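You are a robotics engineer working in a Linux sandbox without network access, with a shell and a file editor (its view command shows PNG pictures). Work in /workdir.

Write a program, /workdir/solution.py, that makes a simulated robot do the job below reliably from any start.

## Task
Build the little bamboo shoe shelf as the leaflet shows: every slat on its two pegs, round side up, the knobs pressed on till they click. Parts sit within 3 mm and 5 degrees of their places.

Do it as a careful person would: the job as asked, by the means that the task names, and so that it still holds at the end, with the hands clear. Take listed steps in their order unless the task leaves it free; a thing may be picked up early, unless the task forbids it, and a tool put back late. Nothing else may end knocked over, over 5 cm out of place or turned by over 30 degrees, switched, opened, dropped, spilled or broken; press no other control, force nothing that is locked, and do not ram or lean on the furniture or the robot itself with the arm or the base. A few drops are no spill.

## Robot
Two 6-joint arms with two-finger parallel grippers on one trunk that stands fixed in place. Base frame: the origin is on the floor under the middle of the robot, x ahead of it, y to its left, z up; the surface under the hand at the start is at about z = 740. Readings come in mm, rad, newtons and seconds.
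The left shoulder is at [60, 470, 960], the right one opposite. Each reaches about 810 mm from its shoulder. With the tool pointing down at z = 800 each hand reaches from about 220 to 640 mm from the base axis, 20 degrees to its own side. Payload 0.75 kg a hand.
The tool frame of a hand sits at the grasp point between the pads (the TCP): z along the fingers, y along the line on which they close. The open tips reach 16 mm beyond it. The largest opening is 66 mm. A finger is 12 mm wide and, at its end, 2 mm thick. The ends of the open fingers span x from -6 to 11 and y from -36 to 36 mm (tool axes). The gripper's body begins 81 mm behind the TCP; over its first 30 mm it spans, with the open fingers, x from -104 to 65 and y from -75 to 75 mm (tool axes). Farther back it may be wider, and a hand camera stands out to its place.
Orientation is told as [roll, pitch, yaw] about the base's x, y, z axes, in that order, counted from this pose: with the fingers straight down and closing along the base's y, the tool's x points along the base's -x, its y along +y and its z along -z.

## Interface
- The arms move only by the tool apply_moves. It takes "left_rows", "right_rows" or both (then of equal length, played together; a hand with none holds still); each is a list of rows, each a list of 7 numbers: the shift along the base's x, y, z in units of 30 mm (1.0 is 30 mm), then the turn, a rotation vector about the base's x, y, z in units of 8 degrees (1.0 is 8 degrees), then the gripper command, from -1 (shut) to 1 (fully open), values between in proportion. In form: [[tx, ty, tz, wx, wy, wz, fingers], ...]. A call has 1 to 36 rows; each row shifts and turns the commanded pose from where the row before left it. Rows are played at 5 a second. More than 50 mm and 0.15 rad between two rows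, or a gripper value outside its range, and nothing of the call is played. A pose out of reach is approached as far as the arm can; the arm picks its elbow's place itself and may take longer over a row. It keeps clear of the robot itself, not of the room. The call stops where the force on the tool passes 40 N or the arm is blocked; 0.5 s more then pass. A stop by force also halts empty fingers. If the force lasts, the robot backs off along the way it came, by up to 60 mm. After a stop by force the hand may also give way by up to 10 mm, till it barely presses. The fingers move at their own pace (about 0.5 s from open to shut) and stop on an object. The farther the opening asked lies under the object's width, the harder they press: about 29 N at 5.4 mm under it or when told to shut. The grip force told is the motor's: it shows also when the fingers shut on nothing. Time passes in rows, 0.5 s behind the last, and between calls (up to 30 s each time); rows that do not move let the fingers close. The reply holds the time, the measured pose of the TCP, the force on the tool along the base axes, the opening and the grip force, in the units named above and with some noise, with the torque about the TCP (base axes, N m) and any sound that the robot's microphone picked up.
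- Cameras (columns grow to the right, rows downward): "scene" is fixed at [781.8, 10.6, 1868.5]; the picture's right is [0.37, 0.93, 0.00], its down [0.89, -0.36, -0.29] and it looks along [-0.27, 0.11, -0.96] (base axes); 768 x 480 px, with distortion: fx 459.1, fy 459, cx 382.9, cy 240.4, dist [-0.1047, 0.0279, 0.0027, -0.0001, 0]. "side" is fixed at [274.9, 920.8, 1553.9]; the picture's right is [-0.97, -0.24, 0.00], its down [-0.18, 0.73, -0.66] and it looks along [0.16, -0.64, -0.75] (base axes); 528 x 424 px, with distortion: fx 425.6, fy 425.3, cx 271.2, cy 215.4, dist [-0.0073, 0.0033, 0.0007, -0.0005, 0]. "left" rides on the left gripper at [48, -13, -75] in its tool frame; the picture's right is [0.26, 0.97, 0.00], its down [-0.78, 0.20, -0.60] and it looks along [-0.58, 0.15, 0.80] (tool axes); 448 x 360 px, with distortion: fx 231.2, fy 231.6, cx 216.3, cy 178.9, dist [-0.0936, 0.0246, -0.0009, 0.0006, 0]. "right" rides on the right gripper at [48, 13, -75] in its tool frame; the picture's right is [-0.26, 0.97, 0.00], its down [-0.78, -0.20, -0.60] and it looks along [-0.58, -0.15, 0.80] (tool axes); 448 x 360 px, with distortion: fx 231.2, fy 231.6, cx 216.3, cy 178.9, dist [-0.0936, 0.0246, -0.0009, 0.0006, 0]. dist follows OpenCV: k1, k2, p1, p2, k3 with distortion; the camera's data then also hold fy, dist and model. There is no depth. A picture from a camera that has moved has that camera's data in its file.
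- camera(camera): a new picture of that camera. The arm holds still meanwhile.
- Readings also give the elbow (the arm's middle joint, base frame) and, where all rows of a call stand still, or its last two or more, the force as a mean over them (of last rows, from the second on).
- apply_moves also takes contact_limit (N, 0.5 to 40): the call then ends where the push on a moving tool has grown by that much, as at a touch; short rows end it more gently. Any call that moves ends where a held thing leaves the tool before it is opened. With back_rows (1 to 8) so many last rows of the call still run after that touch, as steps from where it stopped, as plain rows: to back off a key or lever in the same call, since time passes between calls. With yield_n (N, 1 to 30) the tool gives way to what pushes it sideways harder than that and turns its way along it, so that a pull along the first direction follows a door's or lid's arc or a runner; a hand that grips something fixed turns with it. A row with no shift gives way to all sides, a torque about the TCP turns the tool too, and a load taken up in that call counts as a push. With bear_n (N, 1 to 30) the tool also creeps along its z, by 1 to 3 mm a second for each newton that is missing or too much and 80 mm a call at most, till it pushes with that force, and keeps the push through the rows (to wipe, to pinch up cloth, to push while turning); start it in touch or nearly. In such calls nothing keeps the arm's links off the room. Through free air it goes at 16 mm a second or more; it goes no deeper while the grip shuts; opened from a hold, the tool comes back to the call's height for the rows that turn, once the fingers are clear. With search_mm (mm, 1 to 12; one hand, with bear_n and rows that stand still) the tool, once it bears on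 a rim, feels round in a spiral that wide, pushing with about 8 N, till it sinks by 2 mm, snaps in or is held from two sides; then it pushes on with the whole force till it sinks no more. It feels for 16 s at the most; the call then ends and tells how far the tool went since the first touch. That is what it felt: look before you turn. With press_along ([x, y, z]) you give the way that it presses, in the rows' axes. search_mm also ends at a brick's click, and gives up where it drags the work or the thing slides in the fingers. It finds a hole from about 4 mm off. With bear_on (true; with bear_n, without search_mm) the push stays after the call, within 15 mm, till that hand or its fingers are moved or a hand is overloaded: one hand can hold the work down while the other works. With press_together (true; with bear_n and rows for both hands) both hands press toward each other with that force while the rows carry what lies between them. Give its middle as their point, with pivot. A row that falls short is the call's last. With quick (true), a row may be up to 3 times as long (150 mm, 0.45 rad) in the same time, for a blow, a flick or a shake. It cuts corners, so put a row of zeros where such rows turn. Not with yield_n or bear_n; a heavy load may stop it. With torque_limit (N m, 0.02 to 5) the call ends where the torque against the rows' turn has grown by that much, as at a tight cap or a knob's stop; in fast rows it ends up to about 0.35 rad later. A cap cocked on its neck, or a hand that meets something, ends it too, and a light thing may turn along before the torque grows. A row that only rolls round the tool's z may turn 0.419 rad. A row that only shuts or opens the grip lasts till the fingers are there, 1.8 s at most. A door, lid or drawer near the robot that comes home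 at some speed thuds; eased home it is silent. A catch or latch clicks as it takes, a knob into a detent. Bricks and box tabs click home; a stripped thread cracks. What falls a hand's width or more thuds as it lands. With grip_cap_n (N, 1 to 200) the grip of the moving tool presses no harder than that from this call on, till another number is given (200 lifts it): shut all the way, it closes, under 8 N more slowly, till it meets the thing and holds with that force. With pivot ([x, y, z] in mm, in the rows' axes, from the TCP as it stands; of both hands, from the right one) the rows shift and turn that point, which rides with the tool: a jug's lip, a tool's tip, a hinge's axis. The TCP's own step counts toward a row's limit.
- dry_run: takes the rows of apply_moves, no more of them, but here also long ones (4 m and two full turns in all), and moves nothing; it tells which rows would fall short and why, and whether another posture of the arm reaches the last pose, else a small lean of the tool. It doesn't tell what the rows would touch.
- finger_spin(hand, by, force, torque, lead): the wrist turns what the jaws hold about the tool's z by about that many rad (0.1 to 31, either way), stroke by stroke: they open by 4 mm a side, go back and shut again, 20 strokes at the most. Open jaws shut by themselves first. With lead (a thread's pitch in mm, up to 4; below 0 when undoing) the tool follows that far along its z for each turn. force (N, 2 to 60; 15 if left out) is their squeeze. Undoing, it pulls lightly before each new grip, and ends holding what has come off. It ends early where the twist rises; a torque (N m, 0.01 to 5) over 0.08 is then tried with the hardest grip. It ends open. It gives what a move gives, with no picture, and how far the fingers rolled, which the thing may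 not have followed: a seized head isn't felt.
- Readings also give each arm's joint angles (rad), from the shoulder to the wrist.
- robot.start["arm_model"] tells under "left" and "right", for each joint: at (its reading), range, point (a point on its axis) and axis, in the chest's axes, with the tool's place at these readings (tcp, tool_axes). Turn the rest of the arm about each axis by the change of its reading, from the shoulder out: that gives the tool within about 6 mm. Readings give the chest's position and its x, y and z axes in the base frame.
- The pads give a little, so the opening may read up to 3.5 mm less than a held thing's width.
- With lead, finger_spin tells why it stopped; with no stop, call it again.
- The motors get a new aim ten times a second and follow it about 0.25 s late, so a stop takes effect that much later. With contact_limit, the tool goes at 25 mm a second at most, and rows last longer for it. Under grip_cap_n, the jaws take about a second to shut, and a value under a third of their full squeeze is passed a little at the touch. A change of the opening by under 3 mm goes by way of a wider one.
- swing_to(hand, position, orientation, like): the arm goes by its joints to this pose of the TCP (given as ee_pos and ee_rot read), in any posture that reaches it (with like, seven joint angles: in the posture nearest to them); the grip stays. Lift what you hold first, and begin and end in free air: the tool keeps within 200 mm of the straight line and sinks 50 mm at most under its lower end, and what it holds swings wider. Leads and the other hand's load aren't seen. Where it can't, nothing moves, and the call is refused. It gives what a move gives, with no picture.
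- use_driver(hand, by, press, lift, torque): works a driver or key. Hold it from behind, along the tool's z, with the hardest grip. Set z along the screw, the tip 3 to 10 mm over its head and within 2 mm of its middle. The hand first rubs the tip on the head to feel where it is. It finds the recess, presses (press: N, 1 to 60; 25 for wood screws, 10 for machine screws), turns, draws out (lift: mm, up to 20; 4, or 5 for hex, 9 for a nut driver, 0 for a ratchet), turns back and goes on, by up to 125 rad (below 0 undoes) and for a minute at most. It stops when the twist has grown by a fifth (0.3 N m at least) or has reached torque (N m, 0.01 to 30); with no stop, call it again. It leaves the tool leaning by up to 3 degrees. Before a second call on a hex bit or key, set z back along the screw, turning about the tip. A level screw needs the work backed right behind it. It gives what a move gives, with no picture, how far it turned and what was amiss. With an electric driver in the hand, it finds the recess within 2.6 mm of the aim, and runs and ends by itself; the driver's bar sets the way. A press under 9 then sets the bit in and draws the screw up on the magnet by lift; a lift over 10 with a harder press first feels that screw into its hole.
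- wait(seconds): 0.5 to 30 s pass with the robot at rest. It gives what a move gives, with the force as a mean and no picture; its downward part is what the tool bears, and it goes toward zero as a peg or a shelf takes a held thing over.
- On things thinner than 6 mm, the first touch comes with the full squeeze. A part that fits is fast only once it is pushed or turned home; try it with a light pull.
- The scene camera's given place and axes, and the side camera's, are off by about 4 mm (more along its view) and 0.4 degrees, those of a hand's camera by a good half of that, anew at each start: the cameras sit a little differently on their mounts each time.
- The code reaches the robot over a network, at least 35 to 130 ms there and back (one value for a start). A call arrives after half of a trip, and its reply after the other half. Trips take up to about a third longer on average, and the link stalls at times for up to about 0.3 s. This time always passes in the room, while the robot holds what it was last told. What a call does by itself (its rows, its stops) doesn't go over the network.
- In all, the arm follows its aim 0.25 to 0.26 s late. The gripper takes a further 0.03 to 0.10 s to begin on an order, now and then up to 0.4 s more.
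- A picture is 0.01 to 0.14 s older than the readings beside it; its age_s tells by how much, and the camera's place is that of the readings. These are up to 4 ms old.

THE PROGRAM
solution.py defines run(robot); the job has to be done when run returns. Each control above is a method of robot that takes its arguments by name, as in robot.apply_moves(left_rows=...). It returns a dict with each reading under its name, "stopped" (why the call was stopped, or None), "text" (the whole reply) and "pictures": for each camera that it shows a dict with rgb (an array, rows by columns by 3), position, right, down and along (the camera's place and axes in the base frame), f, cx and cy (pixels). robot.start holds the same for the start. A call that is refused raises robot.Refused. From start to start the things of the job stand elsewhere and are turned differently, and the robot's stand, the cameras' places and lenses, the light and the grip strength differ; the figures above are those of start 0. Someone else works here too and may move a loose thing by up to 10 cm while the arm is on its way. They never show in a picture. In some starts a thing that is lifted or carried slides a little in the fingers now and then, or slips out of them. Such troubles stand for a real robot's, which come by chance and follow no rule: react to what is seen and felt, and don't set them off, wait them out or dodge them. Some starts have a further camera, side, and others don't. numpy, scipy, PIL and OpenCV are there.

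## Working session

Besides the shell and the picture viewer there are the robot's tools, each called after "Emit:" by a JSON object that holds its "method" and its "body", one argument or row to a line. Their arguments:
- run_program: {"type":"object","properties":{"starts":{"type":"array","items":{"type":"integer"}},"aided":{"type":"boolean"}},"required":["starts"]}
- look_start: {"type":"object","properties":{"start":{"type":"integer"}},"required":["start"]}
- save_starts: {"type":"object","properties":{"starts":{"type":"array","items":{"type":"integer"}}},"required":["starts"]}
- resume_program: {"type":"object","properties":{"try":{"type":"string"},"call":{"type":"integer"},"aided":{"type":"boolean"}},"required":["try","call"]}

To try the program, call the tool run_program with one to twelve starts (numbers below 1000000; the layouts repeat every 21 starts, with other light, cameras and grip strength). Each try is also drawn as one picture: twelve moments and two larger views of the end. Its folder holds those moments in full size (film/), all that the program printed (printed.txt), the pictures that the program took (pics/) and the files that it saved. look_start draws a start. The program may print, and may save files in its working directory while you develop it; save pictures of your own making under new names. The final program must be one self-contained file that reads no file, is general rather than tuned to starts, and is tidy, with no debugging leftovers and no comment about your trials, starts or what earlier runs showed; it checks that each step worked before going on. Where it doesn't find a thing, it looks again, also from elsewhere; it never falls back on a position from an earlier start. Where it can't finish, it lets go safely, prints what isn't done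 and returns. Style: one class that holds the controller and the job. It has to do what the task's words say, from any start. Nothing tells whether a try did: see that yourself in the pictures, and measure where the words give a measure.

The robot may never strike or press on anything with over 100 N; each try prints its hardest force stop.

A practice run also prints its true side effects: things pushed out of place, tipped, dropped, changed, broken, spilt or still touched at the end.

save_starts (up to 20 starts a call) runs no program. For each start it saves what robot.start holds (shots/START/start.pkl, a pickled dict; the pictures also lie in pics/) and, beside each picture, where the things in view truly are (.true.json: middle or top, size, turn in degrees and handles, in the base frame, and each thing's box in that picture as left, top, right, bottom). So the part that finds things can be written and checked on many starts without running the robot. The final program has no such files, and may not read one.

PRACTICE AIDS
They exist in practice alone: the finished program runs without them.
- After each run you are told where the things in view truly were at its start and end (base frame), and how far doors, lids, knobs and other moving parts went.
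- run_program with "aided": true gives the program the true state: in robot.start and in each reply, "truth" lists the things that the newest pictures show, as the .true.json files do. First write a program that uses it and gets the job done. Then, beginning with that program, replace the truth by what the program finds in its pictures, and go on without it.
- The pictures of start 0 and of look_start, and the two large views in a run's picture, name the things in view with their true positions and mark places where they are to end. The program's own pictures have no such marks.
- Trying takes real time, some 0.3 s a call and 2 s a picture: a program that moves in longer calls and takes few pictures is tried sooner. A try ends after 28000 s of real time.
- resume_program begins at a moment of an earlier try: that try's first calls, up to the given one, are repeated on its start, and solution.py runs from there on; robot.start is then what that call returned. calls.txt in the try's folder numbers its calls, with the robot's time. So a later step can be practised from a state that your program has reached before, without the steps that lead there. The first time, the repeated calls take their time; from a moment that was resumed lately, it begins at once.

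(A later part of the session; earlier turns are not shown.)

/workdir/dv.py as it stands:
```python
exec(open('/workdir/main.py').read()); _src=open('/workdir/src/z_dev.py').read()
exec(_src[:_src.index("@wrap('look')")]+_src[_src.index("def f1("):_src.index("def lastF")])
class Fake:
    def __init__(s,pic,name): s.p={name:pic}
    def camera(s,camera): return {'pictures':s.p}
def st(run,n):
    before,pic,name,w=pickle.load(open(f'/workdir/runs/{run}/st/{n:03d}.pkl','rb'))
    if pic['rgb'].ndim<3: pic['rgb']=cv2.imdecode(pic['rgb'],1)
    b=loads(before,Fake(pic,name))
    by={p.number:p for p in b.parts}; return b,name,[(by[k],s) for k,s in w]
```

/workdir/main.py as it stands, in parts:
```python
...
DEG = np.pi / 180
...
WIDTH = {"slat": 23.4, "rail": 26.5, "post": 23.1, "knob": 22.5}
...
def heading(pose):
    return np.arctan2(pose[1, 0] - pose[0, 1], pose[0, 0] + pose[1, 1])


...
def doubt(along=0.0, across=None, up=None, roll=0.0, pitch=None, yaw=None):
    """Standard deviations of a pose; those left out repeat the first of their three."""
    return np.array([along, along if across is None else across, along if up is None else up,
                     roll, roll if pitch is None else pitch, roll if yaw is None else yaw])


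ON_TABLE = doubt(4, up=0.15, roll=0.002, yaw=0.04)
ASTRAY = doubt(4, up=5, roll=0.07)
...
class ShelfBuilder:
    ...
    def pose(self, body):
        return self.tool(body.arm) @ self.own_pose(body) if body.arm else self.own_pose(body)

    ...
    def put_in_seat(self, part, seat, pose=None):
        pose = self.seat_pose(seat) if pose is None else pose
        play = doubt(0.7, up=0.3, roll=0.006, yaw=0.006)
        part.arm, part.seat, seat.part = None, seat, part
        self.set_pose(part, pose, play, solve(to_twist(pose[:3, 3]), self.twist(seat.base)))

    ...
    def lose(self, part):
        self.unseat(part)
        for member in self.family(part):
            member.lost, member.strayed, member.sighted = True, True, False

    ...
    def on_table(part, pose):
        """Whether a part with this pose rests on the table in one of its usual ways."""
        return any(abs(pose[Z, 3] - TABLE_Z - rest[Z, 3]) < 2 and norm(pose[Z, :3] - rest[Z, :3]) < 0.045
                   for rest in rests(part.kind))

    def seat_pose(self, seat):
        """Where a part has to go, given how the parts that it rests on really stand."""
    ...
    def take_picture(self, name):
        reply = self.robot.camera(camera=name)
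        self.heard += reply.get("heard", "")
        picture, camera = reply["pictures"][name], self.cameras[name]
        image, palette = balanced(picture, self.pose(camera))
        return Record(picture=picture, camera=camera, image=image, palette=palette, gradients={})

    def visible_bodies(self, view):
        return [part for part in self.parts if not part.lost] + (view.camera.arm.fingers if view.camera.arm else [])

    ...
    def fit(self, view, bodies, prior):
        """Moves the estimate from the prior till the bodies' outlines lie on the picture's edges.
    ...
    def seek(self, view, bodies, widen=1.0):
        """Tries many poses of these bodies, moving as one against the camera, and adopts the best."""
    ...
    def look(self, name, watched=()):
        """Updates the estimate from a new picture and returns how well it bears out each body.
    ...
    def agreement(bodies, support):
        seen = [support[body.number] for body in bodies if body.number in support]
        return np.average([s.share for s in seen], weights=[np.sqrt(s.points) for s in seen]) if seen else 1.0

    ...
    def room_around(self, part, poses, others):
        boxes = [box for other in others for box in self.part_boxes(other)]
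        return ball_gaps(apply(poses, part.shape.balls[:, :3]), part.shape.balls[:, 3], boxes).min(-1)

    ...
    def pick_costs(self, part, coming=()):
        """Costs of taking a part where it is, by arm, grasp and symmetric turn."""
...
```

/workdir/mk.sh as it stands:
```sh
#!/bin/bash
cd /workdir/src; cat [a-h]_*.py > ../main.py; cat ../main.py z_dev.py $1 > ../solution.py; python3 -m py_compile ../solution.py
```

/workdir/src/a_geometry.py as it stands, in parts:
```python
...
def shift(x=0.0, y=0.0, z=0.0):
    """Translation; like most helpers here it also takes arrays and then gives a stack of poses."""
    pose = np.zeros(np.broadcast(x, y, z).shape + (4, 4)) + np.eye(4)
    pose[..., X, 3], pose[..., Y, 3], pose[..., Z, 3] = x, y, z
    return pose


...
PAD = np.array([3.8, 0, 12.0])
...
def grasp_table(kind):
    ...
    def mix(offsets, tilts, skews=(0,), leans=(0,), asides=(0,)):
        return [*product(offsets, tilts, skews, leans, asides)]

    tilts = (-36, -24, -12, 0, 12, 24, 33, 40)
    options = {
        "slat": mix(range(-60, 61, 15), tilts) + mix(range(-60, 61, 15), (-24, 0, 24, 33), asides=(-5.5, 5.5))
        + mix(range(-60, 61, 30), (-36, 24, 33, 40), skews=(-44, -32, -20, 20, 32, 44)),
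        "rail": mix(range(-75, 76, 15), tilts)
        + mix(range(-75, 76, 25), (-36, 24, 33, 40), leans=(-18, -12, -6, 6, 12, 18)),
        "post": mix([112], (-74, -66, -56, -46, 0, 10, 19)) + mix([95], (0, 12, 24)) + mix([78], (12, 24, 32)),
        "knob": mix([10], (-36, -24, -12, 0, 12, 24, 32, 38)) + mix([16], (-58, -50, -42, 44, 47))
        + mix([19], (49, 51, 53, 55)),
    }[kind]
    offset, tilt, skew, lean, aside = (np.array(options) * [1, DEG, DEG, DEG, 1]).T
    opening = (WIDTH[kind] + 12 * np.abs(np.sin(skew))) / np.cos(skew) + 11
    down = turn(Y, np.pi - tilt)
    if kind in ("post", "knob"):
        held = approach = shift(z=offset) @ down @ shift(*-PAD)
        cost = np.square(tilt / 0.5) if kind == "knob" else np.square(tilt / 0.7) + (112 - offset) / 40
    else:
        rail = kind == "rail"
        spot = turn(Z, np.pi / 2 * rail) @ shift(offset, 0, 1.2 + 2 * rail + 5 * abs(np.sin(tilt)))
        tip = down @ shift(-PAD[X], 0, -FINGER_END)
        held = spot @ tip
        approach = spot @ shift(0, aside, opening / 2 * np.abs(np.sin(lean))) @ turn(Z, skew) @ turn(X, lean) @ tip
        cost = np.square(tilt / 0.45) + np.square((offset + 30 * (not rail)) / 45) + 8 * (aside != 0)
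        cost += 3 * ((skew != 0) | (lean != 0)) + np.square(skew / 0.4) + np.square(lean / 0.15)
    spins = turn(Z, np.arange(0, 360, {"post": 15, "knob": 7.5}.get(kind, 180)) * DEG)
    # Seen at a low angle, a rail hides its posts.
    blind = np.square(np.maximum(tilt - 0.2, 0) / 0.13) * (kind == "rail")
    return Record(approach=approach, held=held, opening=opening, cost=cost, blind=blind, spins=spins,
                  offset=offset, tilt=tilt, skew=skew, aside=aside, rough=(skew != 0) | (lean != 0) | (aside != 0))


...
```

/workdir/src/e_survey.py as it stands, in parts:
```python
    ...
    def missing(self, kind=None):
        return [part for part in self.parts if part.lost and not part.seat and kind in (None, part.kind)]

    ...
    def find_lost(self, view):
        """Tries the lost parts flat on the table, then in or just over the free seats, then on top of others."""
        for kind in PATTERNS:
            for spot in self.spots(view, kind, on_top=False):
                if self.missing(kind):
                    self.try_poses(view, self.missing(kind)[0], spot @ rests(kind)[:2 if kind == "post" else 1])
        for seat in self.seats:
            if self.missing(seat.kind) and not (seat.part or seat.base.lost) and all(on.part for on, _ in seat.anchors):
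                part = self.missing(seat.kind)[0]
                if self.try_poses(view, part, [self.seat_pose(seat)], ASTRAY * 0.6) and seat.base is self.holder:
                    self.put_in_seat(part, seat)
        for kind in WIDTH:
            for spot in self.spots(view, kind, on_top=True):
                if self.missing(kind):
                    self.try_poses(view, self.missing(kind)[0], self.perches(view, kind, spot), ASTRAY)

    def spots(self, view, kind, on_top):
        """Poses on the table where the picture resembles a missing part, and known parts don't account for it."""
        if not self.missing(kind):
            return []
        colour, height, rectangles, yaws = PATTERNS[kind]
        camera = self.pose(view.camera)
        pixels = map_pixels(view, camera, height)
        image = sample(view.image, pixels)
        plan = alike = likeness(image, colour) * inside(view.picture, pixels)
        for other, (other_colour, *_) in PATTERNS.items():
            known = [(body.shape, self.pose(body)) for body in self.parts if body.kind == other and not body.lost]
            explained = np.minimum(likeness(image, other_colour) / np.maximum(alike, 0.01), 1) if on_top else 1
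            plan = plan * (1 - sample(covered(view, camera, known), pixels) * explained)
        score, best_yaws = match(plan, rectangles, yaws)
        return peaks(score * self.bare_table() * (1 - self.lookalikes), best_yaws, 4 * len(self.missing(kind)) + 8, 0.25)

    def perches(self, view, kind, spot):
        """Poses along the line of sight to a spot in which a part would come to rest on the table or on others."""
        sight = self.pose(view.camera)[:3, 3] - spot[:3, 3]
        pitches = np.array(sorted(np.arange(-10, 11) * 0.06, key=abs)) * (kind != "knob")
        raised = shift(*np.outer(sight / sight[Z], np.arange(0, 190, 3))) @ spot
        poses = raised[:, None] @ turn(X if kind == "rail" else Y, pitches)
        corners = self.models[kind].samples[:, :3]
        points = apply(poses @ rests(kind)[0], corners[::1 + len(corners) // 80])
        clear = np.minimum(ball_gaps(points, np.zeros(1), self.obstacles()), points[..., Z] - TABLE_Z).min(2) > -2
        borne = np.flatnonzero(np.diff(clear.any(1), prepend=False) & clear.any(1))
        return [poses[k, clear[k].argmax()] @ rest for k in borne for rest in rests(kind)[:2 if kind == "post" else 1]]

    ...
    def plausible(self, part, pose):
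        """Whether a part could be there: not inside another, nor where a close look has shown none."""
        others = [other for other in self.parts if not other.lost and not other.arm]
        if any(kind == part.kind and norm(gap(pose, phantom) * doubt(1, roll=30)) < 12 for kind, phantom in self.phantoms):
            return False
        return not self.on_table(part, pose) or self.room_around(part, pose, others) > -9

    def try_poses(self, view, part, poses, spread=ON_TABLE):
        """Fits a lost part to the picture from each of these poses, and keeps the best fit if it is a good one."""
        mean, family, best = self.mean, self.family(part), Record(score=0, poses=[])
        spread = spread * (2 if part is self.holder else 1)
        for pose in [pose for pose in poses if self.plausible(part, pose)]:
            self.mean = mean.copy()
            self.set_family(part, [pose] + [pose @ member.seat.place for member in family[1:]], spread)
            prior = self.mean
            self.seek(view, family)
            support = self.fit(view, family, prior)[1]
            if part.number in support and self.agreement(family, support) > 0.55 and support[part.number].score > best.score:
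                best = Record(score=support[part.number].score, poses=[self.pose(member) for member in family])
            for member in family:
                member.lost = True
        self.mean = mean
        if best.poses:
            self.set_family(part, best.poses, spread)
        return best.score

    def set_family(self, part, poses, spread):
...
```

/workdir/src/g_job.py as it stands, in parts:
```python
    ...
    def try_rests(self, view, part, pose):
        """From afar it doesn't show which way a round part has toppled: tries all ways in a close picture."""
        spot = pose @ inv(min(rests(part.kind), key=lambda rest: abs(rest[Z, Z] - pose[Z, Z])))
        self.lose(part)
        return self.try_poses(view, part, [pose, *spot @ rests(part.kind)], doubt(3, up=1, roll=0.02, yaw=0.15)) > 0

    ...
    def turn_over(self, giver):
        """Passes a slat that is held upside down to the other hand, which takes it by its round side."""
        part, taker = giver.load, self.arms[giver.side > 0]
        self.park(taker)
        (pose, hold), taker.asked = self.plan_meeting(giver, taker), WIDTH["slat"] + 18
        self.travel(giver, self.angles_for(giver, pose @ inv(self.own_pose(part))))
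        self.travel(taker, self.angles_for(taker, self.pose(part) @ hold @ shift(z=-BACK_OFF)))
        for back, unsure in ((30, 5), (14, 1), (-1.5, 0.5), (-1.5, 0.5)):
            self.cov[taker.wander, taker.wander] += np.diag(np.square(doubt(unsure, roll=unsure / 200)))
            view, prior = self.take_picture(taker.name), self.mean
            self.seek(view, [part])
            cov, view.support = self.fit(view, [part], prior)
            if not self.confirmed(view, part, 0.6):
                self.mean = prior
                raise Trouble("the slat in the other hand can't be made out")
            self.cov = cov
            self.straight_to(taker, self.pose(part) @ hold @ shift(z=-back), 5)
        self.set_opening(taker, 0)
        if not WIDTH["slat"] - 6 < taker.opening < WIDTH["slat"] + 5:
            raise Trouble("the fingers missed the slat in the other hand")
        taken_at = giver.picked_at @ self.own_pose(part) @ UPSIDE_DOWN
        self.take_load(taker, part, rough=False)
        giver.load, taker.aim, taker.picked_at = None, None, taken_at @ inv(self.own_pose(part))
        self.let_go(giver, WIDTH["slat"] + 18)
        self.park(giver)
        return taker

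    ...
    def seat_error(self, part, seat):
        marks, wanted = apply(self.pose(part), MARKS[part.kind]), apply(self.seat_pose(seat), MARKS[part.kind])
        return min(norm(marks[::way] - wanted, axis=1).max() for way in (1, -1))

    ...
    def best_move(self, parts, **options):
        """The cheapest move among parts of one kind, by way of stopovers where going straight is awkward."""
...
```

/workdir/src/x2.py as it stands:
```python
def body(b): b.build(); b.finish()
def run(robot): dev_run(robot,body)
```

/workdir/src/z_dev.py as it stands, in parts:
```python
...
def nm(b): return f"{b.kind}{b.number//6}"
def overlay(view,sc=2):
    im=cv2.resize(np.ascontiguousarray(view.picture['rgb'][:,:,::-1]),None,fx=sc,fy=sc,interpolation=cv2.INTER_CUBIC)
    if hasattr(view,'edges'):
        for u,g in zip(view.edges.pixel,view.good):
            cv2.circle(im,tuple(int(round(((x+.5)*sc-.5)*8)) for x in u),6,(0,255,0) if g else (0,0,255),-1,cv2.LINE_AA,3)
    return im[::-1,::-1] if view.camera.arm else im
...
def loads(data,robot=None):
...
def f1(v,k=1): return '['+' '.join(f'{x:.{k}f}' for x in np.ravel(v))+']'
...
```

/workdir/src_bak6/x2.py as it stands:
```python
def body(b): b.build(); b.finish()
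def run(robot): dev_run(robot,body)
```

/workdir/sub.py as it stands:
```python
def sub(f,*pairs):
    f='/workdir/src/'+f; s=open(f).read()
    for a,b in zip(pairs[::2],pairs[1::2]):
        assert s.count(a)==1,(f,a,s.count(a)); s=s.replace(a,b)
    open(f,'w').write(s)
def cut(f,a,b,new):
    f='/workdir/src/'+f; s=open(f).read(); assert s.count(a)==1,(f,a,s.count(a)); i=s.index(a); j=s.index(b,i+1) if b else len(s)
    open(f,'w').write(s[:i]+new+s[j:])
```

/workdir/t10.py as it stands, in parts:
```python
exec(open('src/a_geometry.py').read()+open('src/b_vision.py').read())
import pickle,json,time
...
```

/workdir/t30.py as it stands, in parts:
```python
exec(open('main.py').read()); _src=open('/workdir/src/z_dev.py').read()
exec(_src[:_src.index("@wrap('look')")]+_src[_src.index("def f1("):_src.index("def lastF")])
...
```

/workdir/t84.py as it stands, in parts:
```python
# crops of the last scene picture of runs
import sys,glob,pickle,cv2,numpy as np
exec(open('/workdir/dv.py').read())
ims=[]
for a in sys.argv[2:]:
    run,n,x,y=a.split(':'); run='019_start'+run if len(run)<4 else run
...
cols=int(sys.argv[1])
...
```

```bash
cd /workdir && cut -c1-170 runs/021_start49/dev.txt | head -70
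```

```text
PICK c83 slat33 at [459 215 772] left cost 2.2 tcp [0 0 19] tilt 12 skew 0 rough 0 aside 0.0 t6
   travel left c83-84 q[-0.38 0.41 1.76 -0.40 0.88 1.48] left [2.3 -1.5 7.5][-0.0 -1.5 -0.0]
  look#501 c85 left agree 0.88 n15 slat33:0.87/0.63/135 finger-13:0.52/0.34/60 3.6s
   sight moved [-1.5 -21.1 3.5][-6.7 -0.6 1.2]
   travel left c85-86 q[-0.73 0.67 1.27 0.22 1.35 -2.34] left [1.6 -1.8 4.3][-1.8 -2.5 -0.1]
  look#502 c87 left agree 0.94 n9 slat33:0.91/0.64/215 2.6s
   sight moved [1.5 4.8 1.3][8.4 1.7 -1.1]
PICK c87 slat33 at [458 197 785] left cost 2.8 tcp [-30 0 19] tilt 12 skew 0 rough 0 aside 0.0 t40
   travel left c87-89 q[-0.52 0.82 1.01 -0.09 1.50 2.68] left [-0.8 -0.3 1.1][-2.2 -0.6 0.0]
  look#503 c90 left agree 0.91 n8 slat33:0.97/0.82/179 0.7s
   sight moved [-0.6 0.0 -1.7][-0.2 0.6 -0.2]
    to c91 [-8.7 -0.6 -34.7][-2.4 0.0 -0.1] left [0.5 -0.9 0.3][-0.1 0.2 -0.0] F[15 -10 -4]
  look#504 c92 left agree 0.88 n7 slat33:0.98/0.79/185 0.7s
   sight moved [0.2 -0.0 0.6][-0.2 -0.1 0.0]
    to c93 [-3.8 -0.9 -18.9][-0.3 0.2 -0.1] left [1.0 0.9 -0.1][-0.1 0.0 0.0] F[3 -2 4]
   opening 0 c94 -> 21.8 32.9
    to c95 [0.0 0.0 32.3][0.0 0.0 0.0] left [0.5 -0.7 0.0][-0.4 0.1 -0.5] F[0 -0 -8]
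  look#505 c96 left agree 0.84 n7 slat33:0.92/0.68/169 2.3s
   load moved [-0.2 0.4 0.1][0.3 0.1 0.7] open 21.8
TURNOVER 96 left
   travel left c96-97 q[-0.96 0.52 1.54 -2.34 0.91 2.45] left [-8.8 6.7 1.0][-2.8 -0.3 -0.9]
   travel right c97-98 q[0.24 -0.20 1.99 1.50 1.31 1.32] left [-5.2 -0.1 10.0][1.3 -1.1 0.1]
  handover look 901 99
    to c100 [-4.0 27.9 8.5][0.4 -1.0 0.2] left [1.0 0.1 1.7][0.3 -0.4 -0.1] F[-8 -5 -4]
  handover look 902 101
    to c102 [0.5 16.4 -2.0][0.5 -0.4 -0.2] left [0.1 -1.2 -0.6][0.4 0.2 0.1] F[-9 -5 -4]
  handover look 903 103
    to c104 [-0.4 14.0 -2.9][0.5 0.2 -0.2] left [-0.3 -0.3 -0.8][-0.4 0.3 0.1] F[-6 -5 -1]
  handover look 904 105
    to c106 [-0.3 -1.1 -0.0][-0.1 0.4 0.0] left [1.2 1.3 -5.3][-0.2 0.5 0.1] F[1 2 -5]
   opening 0 c107 -> 21.6 33.3
   opening 41 c108 -> 41.8 0.1
    to c109 [-1.0 54.3 -8.9][0.0 0.0 0.0] left [-2.4 0.2 -0.8][0.4 0.4 -0.3] F[8 -12 -3]
   travel left c109-111 q[1.35 -0.30 1.75 0.00 1.69 0.00] left [4.2 -3.9 -14.0][-0.8 -0.1 0.4]
PUT c111 slat33 frame[0 -100 36] cost 5.4
   travel right c111-112 q[1.01 1.05 0.61 -0.15 1.39 0.99] left [11.7 7.0 17.9][2.7 -2.8 -2.3]
  look#506 c113 right agree 0.74 n10 frame23:0.61/0.46/237 slat31:0.34/0.24/62 slat33:0.92/0.68/166 7.5s
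   load moved [2.7 0.0 -4.5][0.3 0.9 0.1] open 21.6
    to c114 [13.7 6.0 0.4][3.7 -3.5 -1.6] left [-1.4 1.3 2.5][-0.2 -0.1 0.4] F[14 23 -3]
  look#507 c115 right agree 0.87 n9 frame23:0.86/0.68/198 slat33:0.95/0.78/155 5.0s
   load moved [0.1 0.3 -0.1][0.1 0.2 0.0] open 21.6
    ease c115-116 [-0.9 0.3 -8.3]>[-0.4 0.1 -0.2][0.3 -0.1 0.1]
  look#508 c117 right agree 0.84 n8 frame23:0.88/0.69/210 slat33:0.92/0.76/153 0.7s
   load moved [0.1 0.0 -0.3][0.2 0.1 -0.0] open 21.6
    to c118 [-0.1 -0.2 -9.6][0.3 -0.2 0.2] left [0.3 0.8 1.5][-0.0 -0.1 -0.0] F[5 9 3]
    to c119 [0.3 0.8 -4.8][-0.0 -0.1 -0.0] left [-0.5 -0.2 -4.4][-0.2 -0.0 0.1] F[-6 -10 4]
   SEAT off [0.5 0.2 3.4 0.5 0.1 3.4] F[-6 -10 4]
  look#509 c121 right agree 0.79 n8 frame23:0.80/0.64/251 slat33:0.95/0.69/151 3.8s
   load moved [-0.1 0.0 0.1][0.1 0.3 -0.0] open 21.6
   opening 34 c122 -> 34.9 0.1
    to c123 [-12.5 -0.5 53.6][0.0 0.0 0.0] left [2.0 -1.9 1.0][0.2 -0.2 0.0] F[13 22 -2]
  look#510 c124 right agree 0.92 n11 slat33:0.99/0.84/157 0.7s
   sight moved [0.7 0.0 0.2][0.0 0.1 0.1] seat [0.6 -0.2 0.2][0.0 0.1 0.0]
   travel right c124-126 q[-1.35 -0.30 1.75 0.00 1.69 0.00] left [-4.2 -7.6 -16.1][0.5 1.9 -0.1]
real 241 cpu 59 seated [3, 0, 0, 0, 0]
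```

```bash
cd /workdir && export OMP_NUM_THREADS=1; cat > t93.py <<'EOF'
exec(open('/workdir/dv.py').read())
ims=[]; run=sys.argv[1]
for n in sys.argv[2:]:
    b,name,w=st(run,int(n))
    if int(n)>900:
        part=next(a.load for a in b.arms if a.load); v=b.take_picture(name); p=b.mean; b.seek(v,[part]); S=b.fit(v,[part],p)[1][part.number]; print(n,S); b.fit(v,[part],b.mean)
    else: v=b.look(name,w); b.fit(v,b.visible_bodies(v),b.mean)
    ims.append(cv2.resize(np.ascontiguousarray(overlay(v)),None,fx=.7,fy=.7,interpolation=cv2.INTER_AREA))
while len(ims)%3: ims.append(ims[0]*0)
cv2.imwrite('v/a.png',np.vstack([np.hstack(ims[i:i+3]) for i in range(0,len(ims),3)]))
EOF
python3 t93.py 021_start49 901 903 904 506 509 510
```

```text
901 namespace(share=np.float64(0.9302325581395349), points=np.int64(172), score=np.float64(0.6958220918178449))
903 namespace(share=np.float64(0.8020304568527918), points=np.int64(197), score=np.float64(0.5680279289099524))
904 namespace(share=np.float64(0.7947368421052632), points=np.int64(190), score=np.float64(0.5510179308738504))
```

View /workdir/v/a.png

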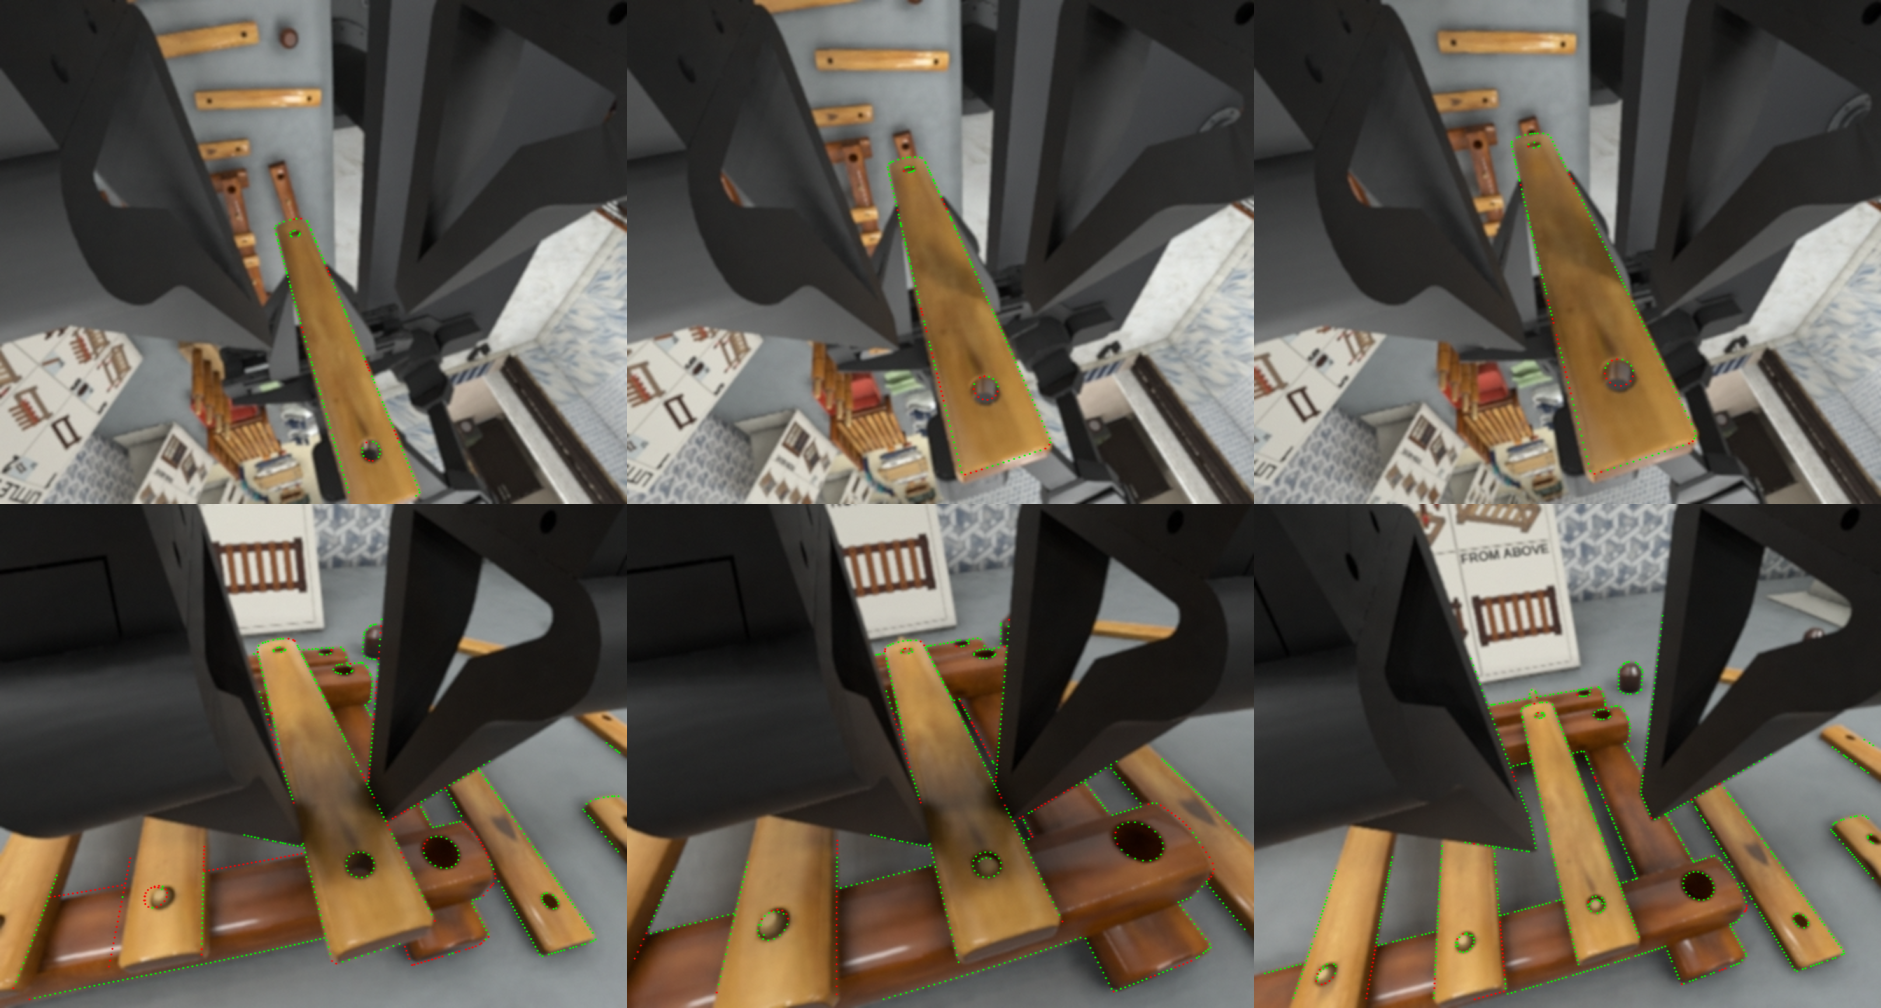

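```bash
cd /workdir && cat > e.py <<'EOF'
from sub import *
sub('g_job.py', '''((30, 5), (14, 1), (-1.5, 0.5), (-1.5, 0.5)):''', '''((30, 5), (14, 1), (-0.5, 0.5)):''')
EOF
python3 e.py; ./mk.sh x2.py; for s in 45 47 48 50 51 52 54 55 56; do echo "== $s"; grep -E 'TROUBLE|SURVEY|DROP|look#.* scene' runs/019_start$s/dev.txt | grep -v 'on purpose' | grep -E -A5 'DROP (post|knob|rail)|324 the' | grep -v 'no .* can be\|\[\]$' | sed 's/ scene agree.*//; s/^  look//; s/TROUBLE/T/; s/SURVEY/S/' | cut -c1-110 | tr '\n' ';' | cut -c1-900; echo; done
```

```text
== 45
DROP post27 5 [526 304 809];#76 c241;S 241 [('post27', '[617 369 752 -91 90]')];DROP post28 10 [535 227 804];#80 c255;S 255 [('post28', '[588 270 752 -77 90]')];#81 c256;

== 47
DROP rail30 5 [459 75 854];#66 c217;S 217 [('rail30', '[613 69 740 1 0]')];#106 c349;DROP rail29 11 [364 90 971];#118 c392;S 392 [('rail29', '[240 92 740 2 0]')];T 399 the left arm stopped: left hand out of reach, approached as far as the arm can;#121 c404;

== 48
DROP knob42 18 [260 -101 810];#66 c212;S 212 [('knob42', '[402 -106 740 -0 0]')];T 231 a knob isn't where it was;#72 c236;S 236 [('knob43', '[287 -105 740 -0 0]')];DROP post28 14 [376 242 831];#115 c388;S 388 [('post28', '[415 275 752 54 90]')];#116 c389;

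== 50
DROP knob44 5 [425 -177 796];#124 c390;S 390 [('knob44', '[526 -198 740 -0 0]')];#165 c524;#182 c577;--;DROP knob41 16 [375 57 992];#186 c592;S 592 [('knob41', '[241 67 740 0 0]')];DROP knob42 13 [356 -86 973];#190 c609;S 609 [('knob42', '[534 -206 740 -0 0]'), ('knob44', '[397 -115 740 0 0]')];DROP knob44 12 [431 -77 879];#203 c660;S 660 [('rail29', '[347 66 885 2 0]'), ('knob41', '[225 66 751 -5 90]'), ('knob44', '[488 -68 904 3 2]')];T 663 a knob isn't where it was;#205 c668;S 668 [('knob44', '[344 205 901 3 2]')];--;DROP knob42 9 [546 -153 950];#213 c699;S 699 [('knob42', '[671 36 740 -0 0]')];#214 c700;

== 51
DROP knob44 7 [355 -65 1001];#147 c483;S 483 [('knob41', '[360 47 906 -2 0]'), ('knob44', '[426 -256 740 -0 0]')];DROP knob44 15 [328 -356 870];#159 c528;S 528 [('knob44', '[266 -439 740 -0 0]')];DROP knob44 4 [240 -56 914];#168 c567;S 567 [('knob44', '[247 -69 740 -0 0]')];T 648 a knob won't go into its place;#198 c656;S 656 [('knob44', '[259 -48 740 -0 0]')];

== 52
DROP knob43 7 [564 -201 802];#76 c250;S 250 [('knob41', '[394 263 788 -21 90]'), ('knob43', '[615 -238 740 0 0]')];T 252 a knob isn't where it was;#78 c257;S 257 [('knob41', '[489 254 754 0 1]')];DROP post26 8 [535 265 827];#100 c338;S 338 [('post26', '[703 292 752 -86 90]'), ('knob42', '[615 -238 740 0 0]')];#118 c394;

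== 54
DROP post25 14 [690 174 841];#77 c261;S 261 [('post25', '[626 360 752 -78 90]')];DROP post26 12 [683 233 832];#81 c280;S 280 [('post26', '[408 286 758 -1 4]')];T 283 a post isn't where it was;#83 c287;S 291 [('post26', '[540 380 772 114 85]')];

== 55
DROP knob44 13 [397 -50 795];#67 c223;S 223 [('knob44', '[421 -66 740 0 0]')];T 226 a rail isn't where it was;#69 c231;S 231 [('rail29', '[621 88 740 1 0]')];DROP post25 4 [554 340 805];#73 c246;S 246 [('post25', '[566 -3 759 -0 7]')];T 249 a post isn't where it was;#75 c254;S 254 [('post25', '[564 281 759 -0 8]')];

== 56
DROP knob43 15 [325 -106 817];#62 c193;S 193 [('knob43', '[331 -106 740 0 0]')];DROP post26 4 [518 265 803];#84 c274;S 274 [('post26', '[577 138 752 112 90]')];DROP post27 4 [530 319 803];#88 c290;S 290 [('post26', '[619 406 752 -90 90]'), ('post27', '[511 301 752 -65 90]')];T 324 the left arm stopped: stopped in row 10 (left hand): the held thing left the tool; the commanded pose is;#99 c329;S 329 [('post26', '[615 403 752 -91 90]')];#108 c360;S 360 [('slat40', '[591 400 740 85 0]')];
```

```bash
cd /workdir && export OMP_NUM_THREADS=1; python3 t84.py 4 54:280:600:280 54:291:560:360 55:246:560:300 55:254:560:300 52:250:450:250 50:660:430:-50 45:255:590:300 48:388:415:275
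```

```text
(no output)
```

View /workdir/v/a.png

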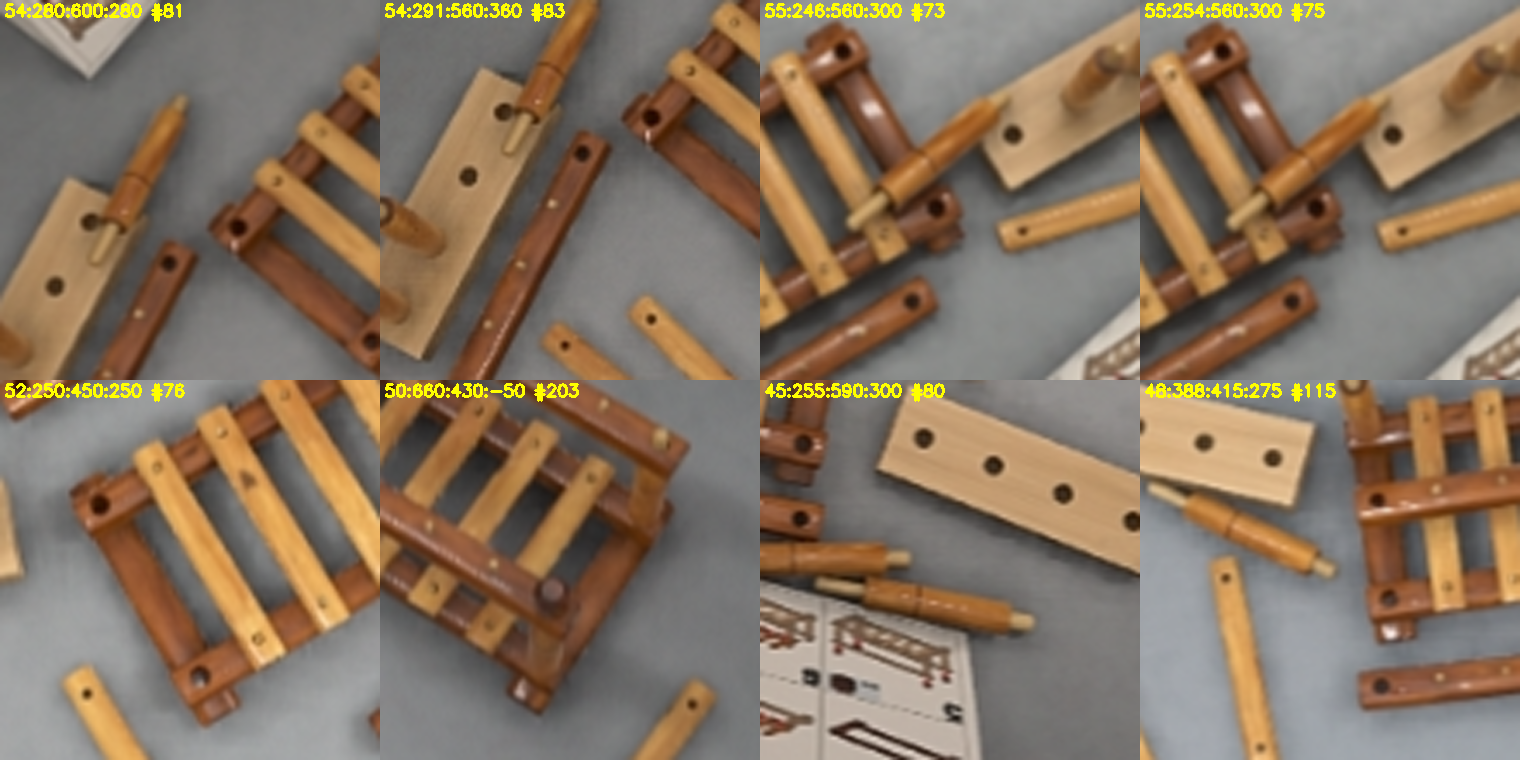

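```bash
cd /workdir && cat > e.py <<'EOF'
from sub import *
cut('e_survey.py', '        for seat in self.seats:\n            if self.missing(seat.kind)', '    def spots(self', '''        for kind in filter(self.missing, WIDTH):
            seats = [seat for seat in self.seats if seat.kind == kind and not (seat.part or seat.base.lost)
                     and all(support.part for support, _ in seat.anchors)]
            poses = [self.seat_pose(seat) for seat in seats]
            poses += [pose for spot in self.spots(view, kind, on_top=True) for pose in self.perches(view, kind, spot)]
            for part in self.missing(kind):
                if not self.try_poses(view, part, poses, ASTRAY, least=0.5):
                    break
                for seat in seats:
                    if seat.base is self.holder and self.seat_error(part, seat) < 8 and self.pose(part)[Z, Z] > 0.9:
                        self.put_in_seat(part, seat)

''')
sub('e_survey.py', '''    def try_poses(self, view, part, poses, spread=ON_TABLE):''', '''    def try_poses(self, view, part, poses, spread=ON_TABLE, least=0.0):''',
'''Record(score=0, poses=[])''', '''Record(score=least, poses=[])''',
'''        return best.score
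''', '''        return bool(best.poses)
''',
'''        return not self.on_table(part, pose) or self.room_around(part, pose, others) > -9
''', '''        others = [other for other in others if other.kind == part.kind or self.on_table(part, pose)]
        return self.room_around(part, pose, others) > -9
''')
sub('g_job.py', '''doubt(3, up=1, roll=0.02, yaw=0.15)) > 0''', '''doubt(3, up=1, roll=0.02, yaw=0.15))''')
EOF
python3 e.py; ./mk.sh x2.py; cat > t79.py <<'EOF'
exec(open('/workdir/dv.py').read())
ims=[]; oldfit=ShelfBuilder.fit; old=ShelfBuilder.try_poses
def tp(s,view,part,poses,*a,**k):
    t=time.time(); res=[]
    def fit(view,bodies,prior):
        r=oldfit(s,view,bodies,prior); S=r[1].get(part.number)
        if S and S.share>.5: res.append((S.score,S.share,S.points,f1([*s.pose(part)[:3,3],heading(s.pose(part))/DEG,np.arccos(s.pose(part)[2,2].clip(-1,1))/DEG],0)))
        return r
    s.fit=fit; r=old(s,view,part,poses,*a,**k); del s.fit
    if res or len(poses)>3: print('  try',part.kind,len(poses),r,round(time.time()-t,1),' '.join(f'{x[0]:.2f}/{x[1]:.2f}/{x[2]}{x[3]}' for x in sorted(res)[::-1][:4]))
    return r
ShelfBuilder.try_poses=tp
for a in sys.argv[1:]:
    run,n=a.split(':'); run='019_start'+run if len(run)<4 else run; b,name,w=st(run,int(n)); was=[p for p in b.parts if p.lost]; print(a,'lost before',[nm(p) for p in was])
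    v=b.look(name,w)
    for p in b.parts:
        s=v.support.get(p.number)
        if not p.arm and not p.seat and s and s.share<.45 and name=='scene': b.lose(p); was.append(p)
    b.find_lost(v)
    for p in was: p.strayed=True; print(' =>',nm(p),'lost' if p.lost else (f1(b.pose(p)[:3,3],0),f1(b.pose(p)[:3,2],2),f1(b.pick_costs(p).min((1,2))) if p.kind in WIDTH else ''))
EOF
export OMP_NUM_THREADS=1; (python3 t79.py 54:81 54:83 55:73 55:75 51:147 > o1.txt &); python3 t79.py 52:76 52:78 50:203 50:205 53:29 49:87; sleep 20; cat o1.txt
```

```text
52:76 lost before ['knob43']
  try knob 1 True 0.2 0.93/1.00/10[614 -238 740 0 0]
 => knob43 ('[614 -238 740]', '[-0.00 0.00 1.00]', '[inf 0.6]')
52:78 lost before ['knob41']
  try knob 24 True 2.5 0.71/0.75/12[490 255 754 0 0] 0.66/0.73/15[404 259 780 1 2] 0.56/0.73/15[479 161 785 -0 3] 0.52/0.62/16[391 67 787 -0 3]
 => knob41 ('[490 255 754]', '[-0.00 0.00 1.00]', '[inf inf]')
50:203 lost before ['knob44']
  try knob 30 True 3.2 0.70/0.87/15[322 -33 895 0 4] 0.63/0.81/16[375 -33 909 -0 3] 0.61/0.69/13[445 43 787 0 1] 0.61/0.75/12[449 -7 785 0 3]
 => knob44 ('[322 -33 895]', '[0.06 -0.03 1.00]', '[0.7 0.1]')
50:205 lost before ['knob44']
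  try knob 1 False 0.2 0.49/0.54/13[188 691 740 0 0]
  try knob 28 True 2.9 0.68/0.87/15[322 -33 894 0 4] 0.63/0.75/12[443 93 784 -0 1] 0.60/0.67/15[375 -32 909 0 4] 0.60/0.67/12[449 -7 785 0 3]
 => knob44 ('[322 -33 894]', '[0.06 -0.03 1.00]', '[0.7 0.0]')
53:29 lost before ['slat35']
  try slat 16 True 3.7 0.90/1.00/27[425 22 785 -0 10] 0.86/1.00/36[428 22 781 -2 1] 0.84/1.00/37[429 23 778 -2 1] 0.58/0.53/45[362 22 776 -1 5]
 => slat35 ('[425 22 785]', '[0.18 -0.00 0.98]', '[0.3 1.3]')
49:87 lost before []
54:81 lost before ['post26']
  try post 6 False 1.0 
 => post26 lost
54:83 lost before ['post26']
  try post 6 False 1.2 
 => post26 lost
55:73 lost before ['post25']
  try post 27 True 6.3 0.70/0.89/47[544 229 766 99 83] 0.67/0.89/38[542 232 756 95 81] 0.66/0.85/26[540 252 763 96 85] 0.66/0.84/19[565 -4 758 -1 7]
 => post25 ('[544 229 766]', '[-0.15 0.98 0.13]', '[2.7 inf]')
55:75 lost before ['post25']
  try post 27 True 5.7 0.73/0.92/38[542 233 756 98 81] 0.71/0.96/25[539 263 774 97 92] 0.69/0.90/42[539 246 762 98 88] 0.65/0.87/39[519 382 777 -79 96]
 => post25 ('[542 233 756]', '[-0.14 0.98 0.15]', '[3.1 inf]')
51:147 lost before ['knob44']
  try knob 1 True 0.1 0.55/0.71/17[426 -256 740 -0 0]
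 => knob44 ('[426 -256 740]', '[0.00 0.00 1.00]', '[inf 0.0]')
```

```bash
cd /workdir && cat > e.py <<'EOF'
from sub import *
sub('e_survey.py', '''            poses += [pose for spot in self.spots(view, kind, on_top=True) for pose in self.perches(view, kind, spot)]
''', '''            for spot in self.spots(view, kind, on_top=True) if kind != "knob" else ():
                poses += self.perches(view, kind, spot)
''',
'''key=abs)) * (kind != "knob")''', '''key=abs))''',
'''Record(score=least, poses=[])''', '''Record(merit=0, poses=[])''',
'''            if part.number in support and self.agreement(family, support) > 0.55 and support[part.number].score > best.score:
                best = Record(score=support[part.number].score, poses=[self.pose(member) for member in family])
''', '''            own = support.get(part.number)
            merit = own.score * own.points ** 0.25 if own and own.score > least else 0
            if merit > best.merit and self.agreement(family, support) > 0.55:
                best = Record(merit=merit, poses=[self.pose(member) for member in family])
''')
sub('g_job.py', '''doubt(3, up=1, roll=0.02, yaw=0.15))''', '''doubt(3, up=1, roll=0.02, yaw=0.15), 0.45)''')
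sub('a_geometry.py', '''mix([78], (12, 24, 32)),''', '''mix([78], (12, 24, 32))
        + mix([112], (-74, -66, -56), asides=(-5.5, 5.5)),''',
'''        + mix([19], (49, 51, 53, 55)),''', '''        + mix([19], (49, 51, 53, 55)) + mix([12], (-58, -24, 0, 24), asides=(-5.5, 5.5)),''',
'''        held = approach = shift(z=offset) @ down @ shift(*-PAD)
''', '''        held = shift(z=offset) @ down @ shift(*-PAD)
        approach = held @ shift(y=aside)
''', ''' / 45) + 8 * (aside != 0)
''', ''' / 45)
''', '''cost=cost, blind=blind, spins=spins,''', '''cost=cost + 8 * (aside != 0), blind=blind, spins=spins,''')
EOF
python3 e.py; ./mk.sh x2.py; cat > t94.py <<'EOF'
# strays at the end of runs: is there a move?
exec(open('/workdir/dv.py').read())
for a in sys.argv[1:]:
    b=loads(pickle.load(open(f'runs/019_start{a}/end.pkl','rb'))); print(a,[sum(bool(s.part) for s in st_) for st_ in b.steps],'lost',[nm(p) for p in b.parts if p.lost])
    for p in b.parts[2:]:
        if not p.lost and not p.seat and not p.arm:
            p.strayed=False; s=p.setbacks; p.setbacks=0; c0=b.pick_costs(p).min(); p.strayed=True; c=b.pick_costs(p).min()
            if c0>9 or p.kind=='post' or abs(b.pose(p)[2,2])<.9:
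                m=b.best_move([p]); print('  ',nm(p),f1(b.pose(p)[:3,3],0),f1(b.pose(p)[:3,2],2),round(c0,1),round(c,1),m and round(m.cost,1))
EOF
export OMP_NUM_THREADS=1; (python3 t94.py 45 47 48 49 50 > o1.txt &); python3 t94.py 52 53 54 55 56; sleep 15; cat o1.txt
```

```text
52 [5, 3, 0, 0, 0] lost []
   post26 [702 292 752] [0.07 -1.00 -0.00] inf inf None
   knob41 [487 254 756] [0.13 0.01 0.99] inf inf None
53 [4, 0, 0, 0, 0] lost []
   slat32 [610 347 740] [0.00 0.00 1.00] 9.1 9.1 None
   slat35 [429 22 777] [-0.00 0.03 1.00] inf 8.0 8.0
54 [5, 0, 0, 0, 0] lost ['post26']
   post25 [623 363 752] [0.25 -0.97 -0.00] inf inf None
55 [5, 3, 0, 0, 0] lost []
   post25 [535 382 768] [0.01 -0.96 -0.27] inf inf None
   rail29 [621 88 740] [0.01 -0.00 1.00] inf inf None
56 [5, 3, 0, 0, 0] lost []
   post27 [511 302 752] [0.42 -0.91 -0.00] inf inf None
```

```bash
cd /workdir && export OMP_NUM_THREADS=1; cat o1.txt; cp main.py m30.py; sed "s/open('main.py')/open('m30.py')/" t30.py > t30b.py; (nohup python3 t30b.py 5 12 0 1 2 3 4 6 7 8 9 > o1.txt 2>&1 &); (nohup python3 t30b.py 10 11 13 14 15 16 17 18 19 20 > o2.txt 2>&1 &); awk 'length>120' main.py | wc -l; wc main.py; grep -n 'knob' runs/019_start54/dev.txt | grep -E 'PICK|PUT' | head
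```

```text
45 [5, 2, 0, 0, 0] lost []
   post27 [617 368 752] [0.01 -1.00 -0.01] inf inf None
   post28 [589 270 752] [0.22 -0.98 -0.00] inf inf None
47 [5, 4, 1, 0, 0] lost []
   knob41 [473 -41 736] [0.24 0.21 0.95] inf inf None
48 [5, 3, 0, 0, 0] lost []
   post28 [415 275 752] [0.59 0.81 0.00] inf 11.3 11.3
49 [5, 1, 0, 0, 0] lost ['slat39']
50 [5, 4, 2, 1, 0] lost []
   knob41 [227 66 752] [1.00 0.09 0.01] inf inf None
   knob42 [671 36 740] [0.00 0.00 1.00] inf inf None
   knob44 [450 -9 789] [-0.19 0.23 0.95] inf inf None
15
  1856  12340 104741 main.py
252:PICK c200 knob41 at [698 118 740] left cost 13.6 tcp [-7 0 30] tilt 51 skew 0 lean 0 t1114
267:PUT c212 knob41 table[291 145 0] cost 5.0
279:PICK c221 knob44 at [579 -120 740] right cost 6.5 tcp [8 0 19] tilt -24 skew 0 lean 0 t1252
293:PUT c233 knob44 table[371 -65 0] cost 5.8
```

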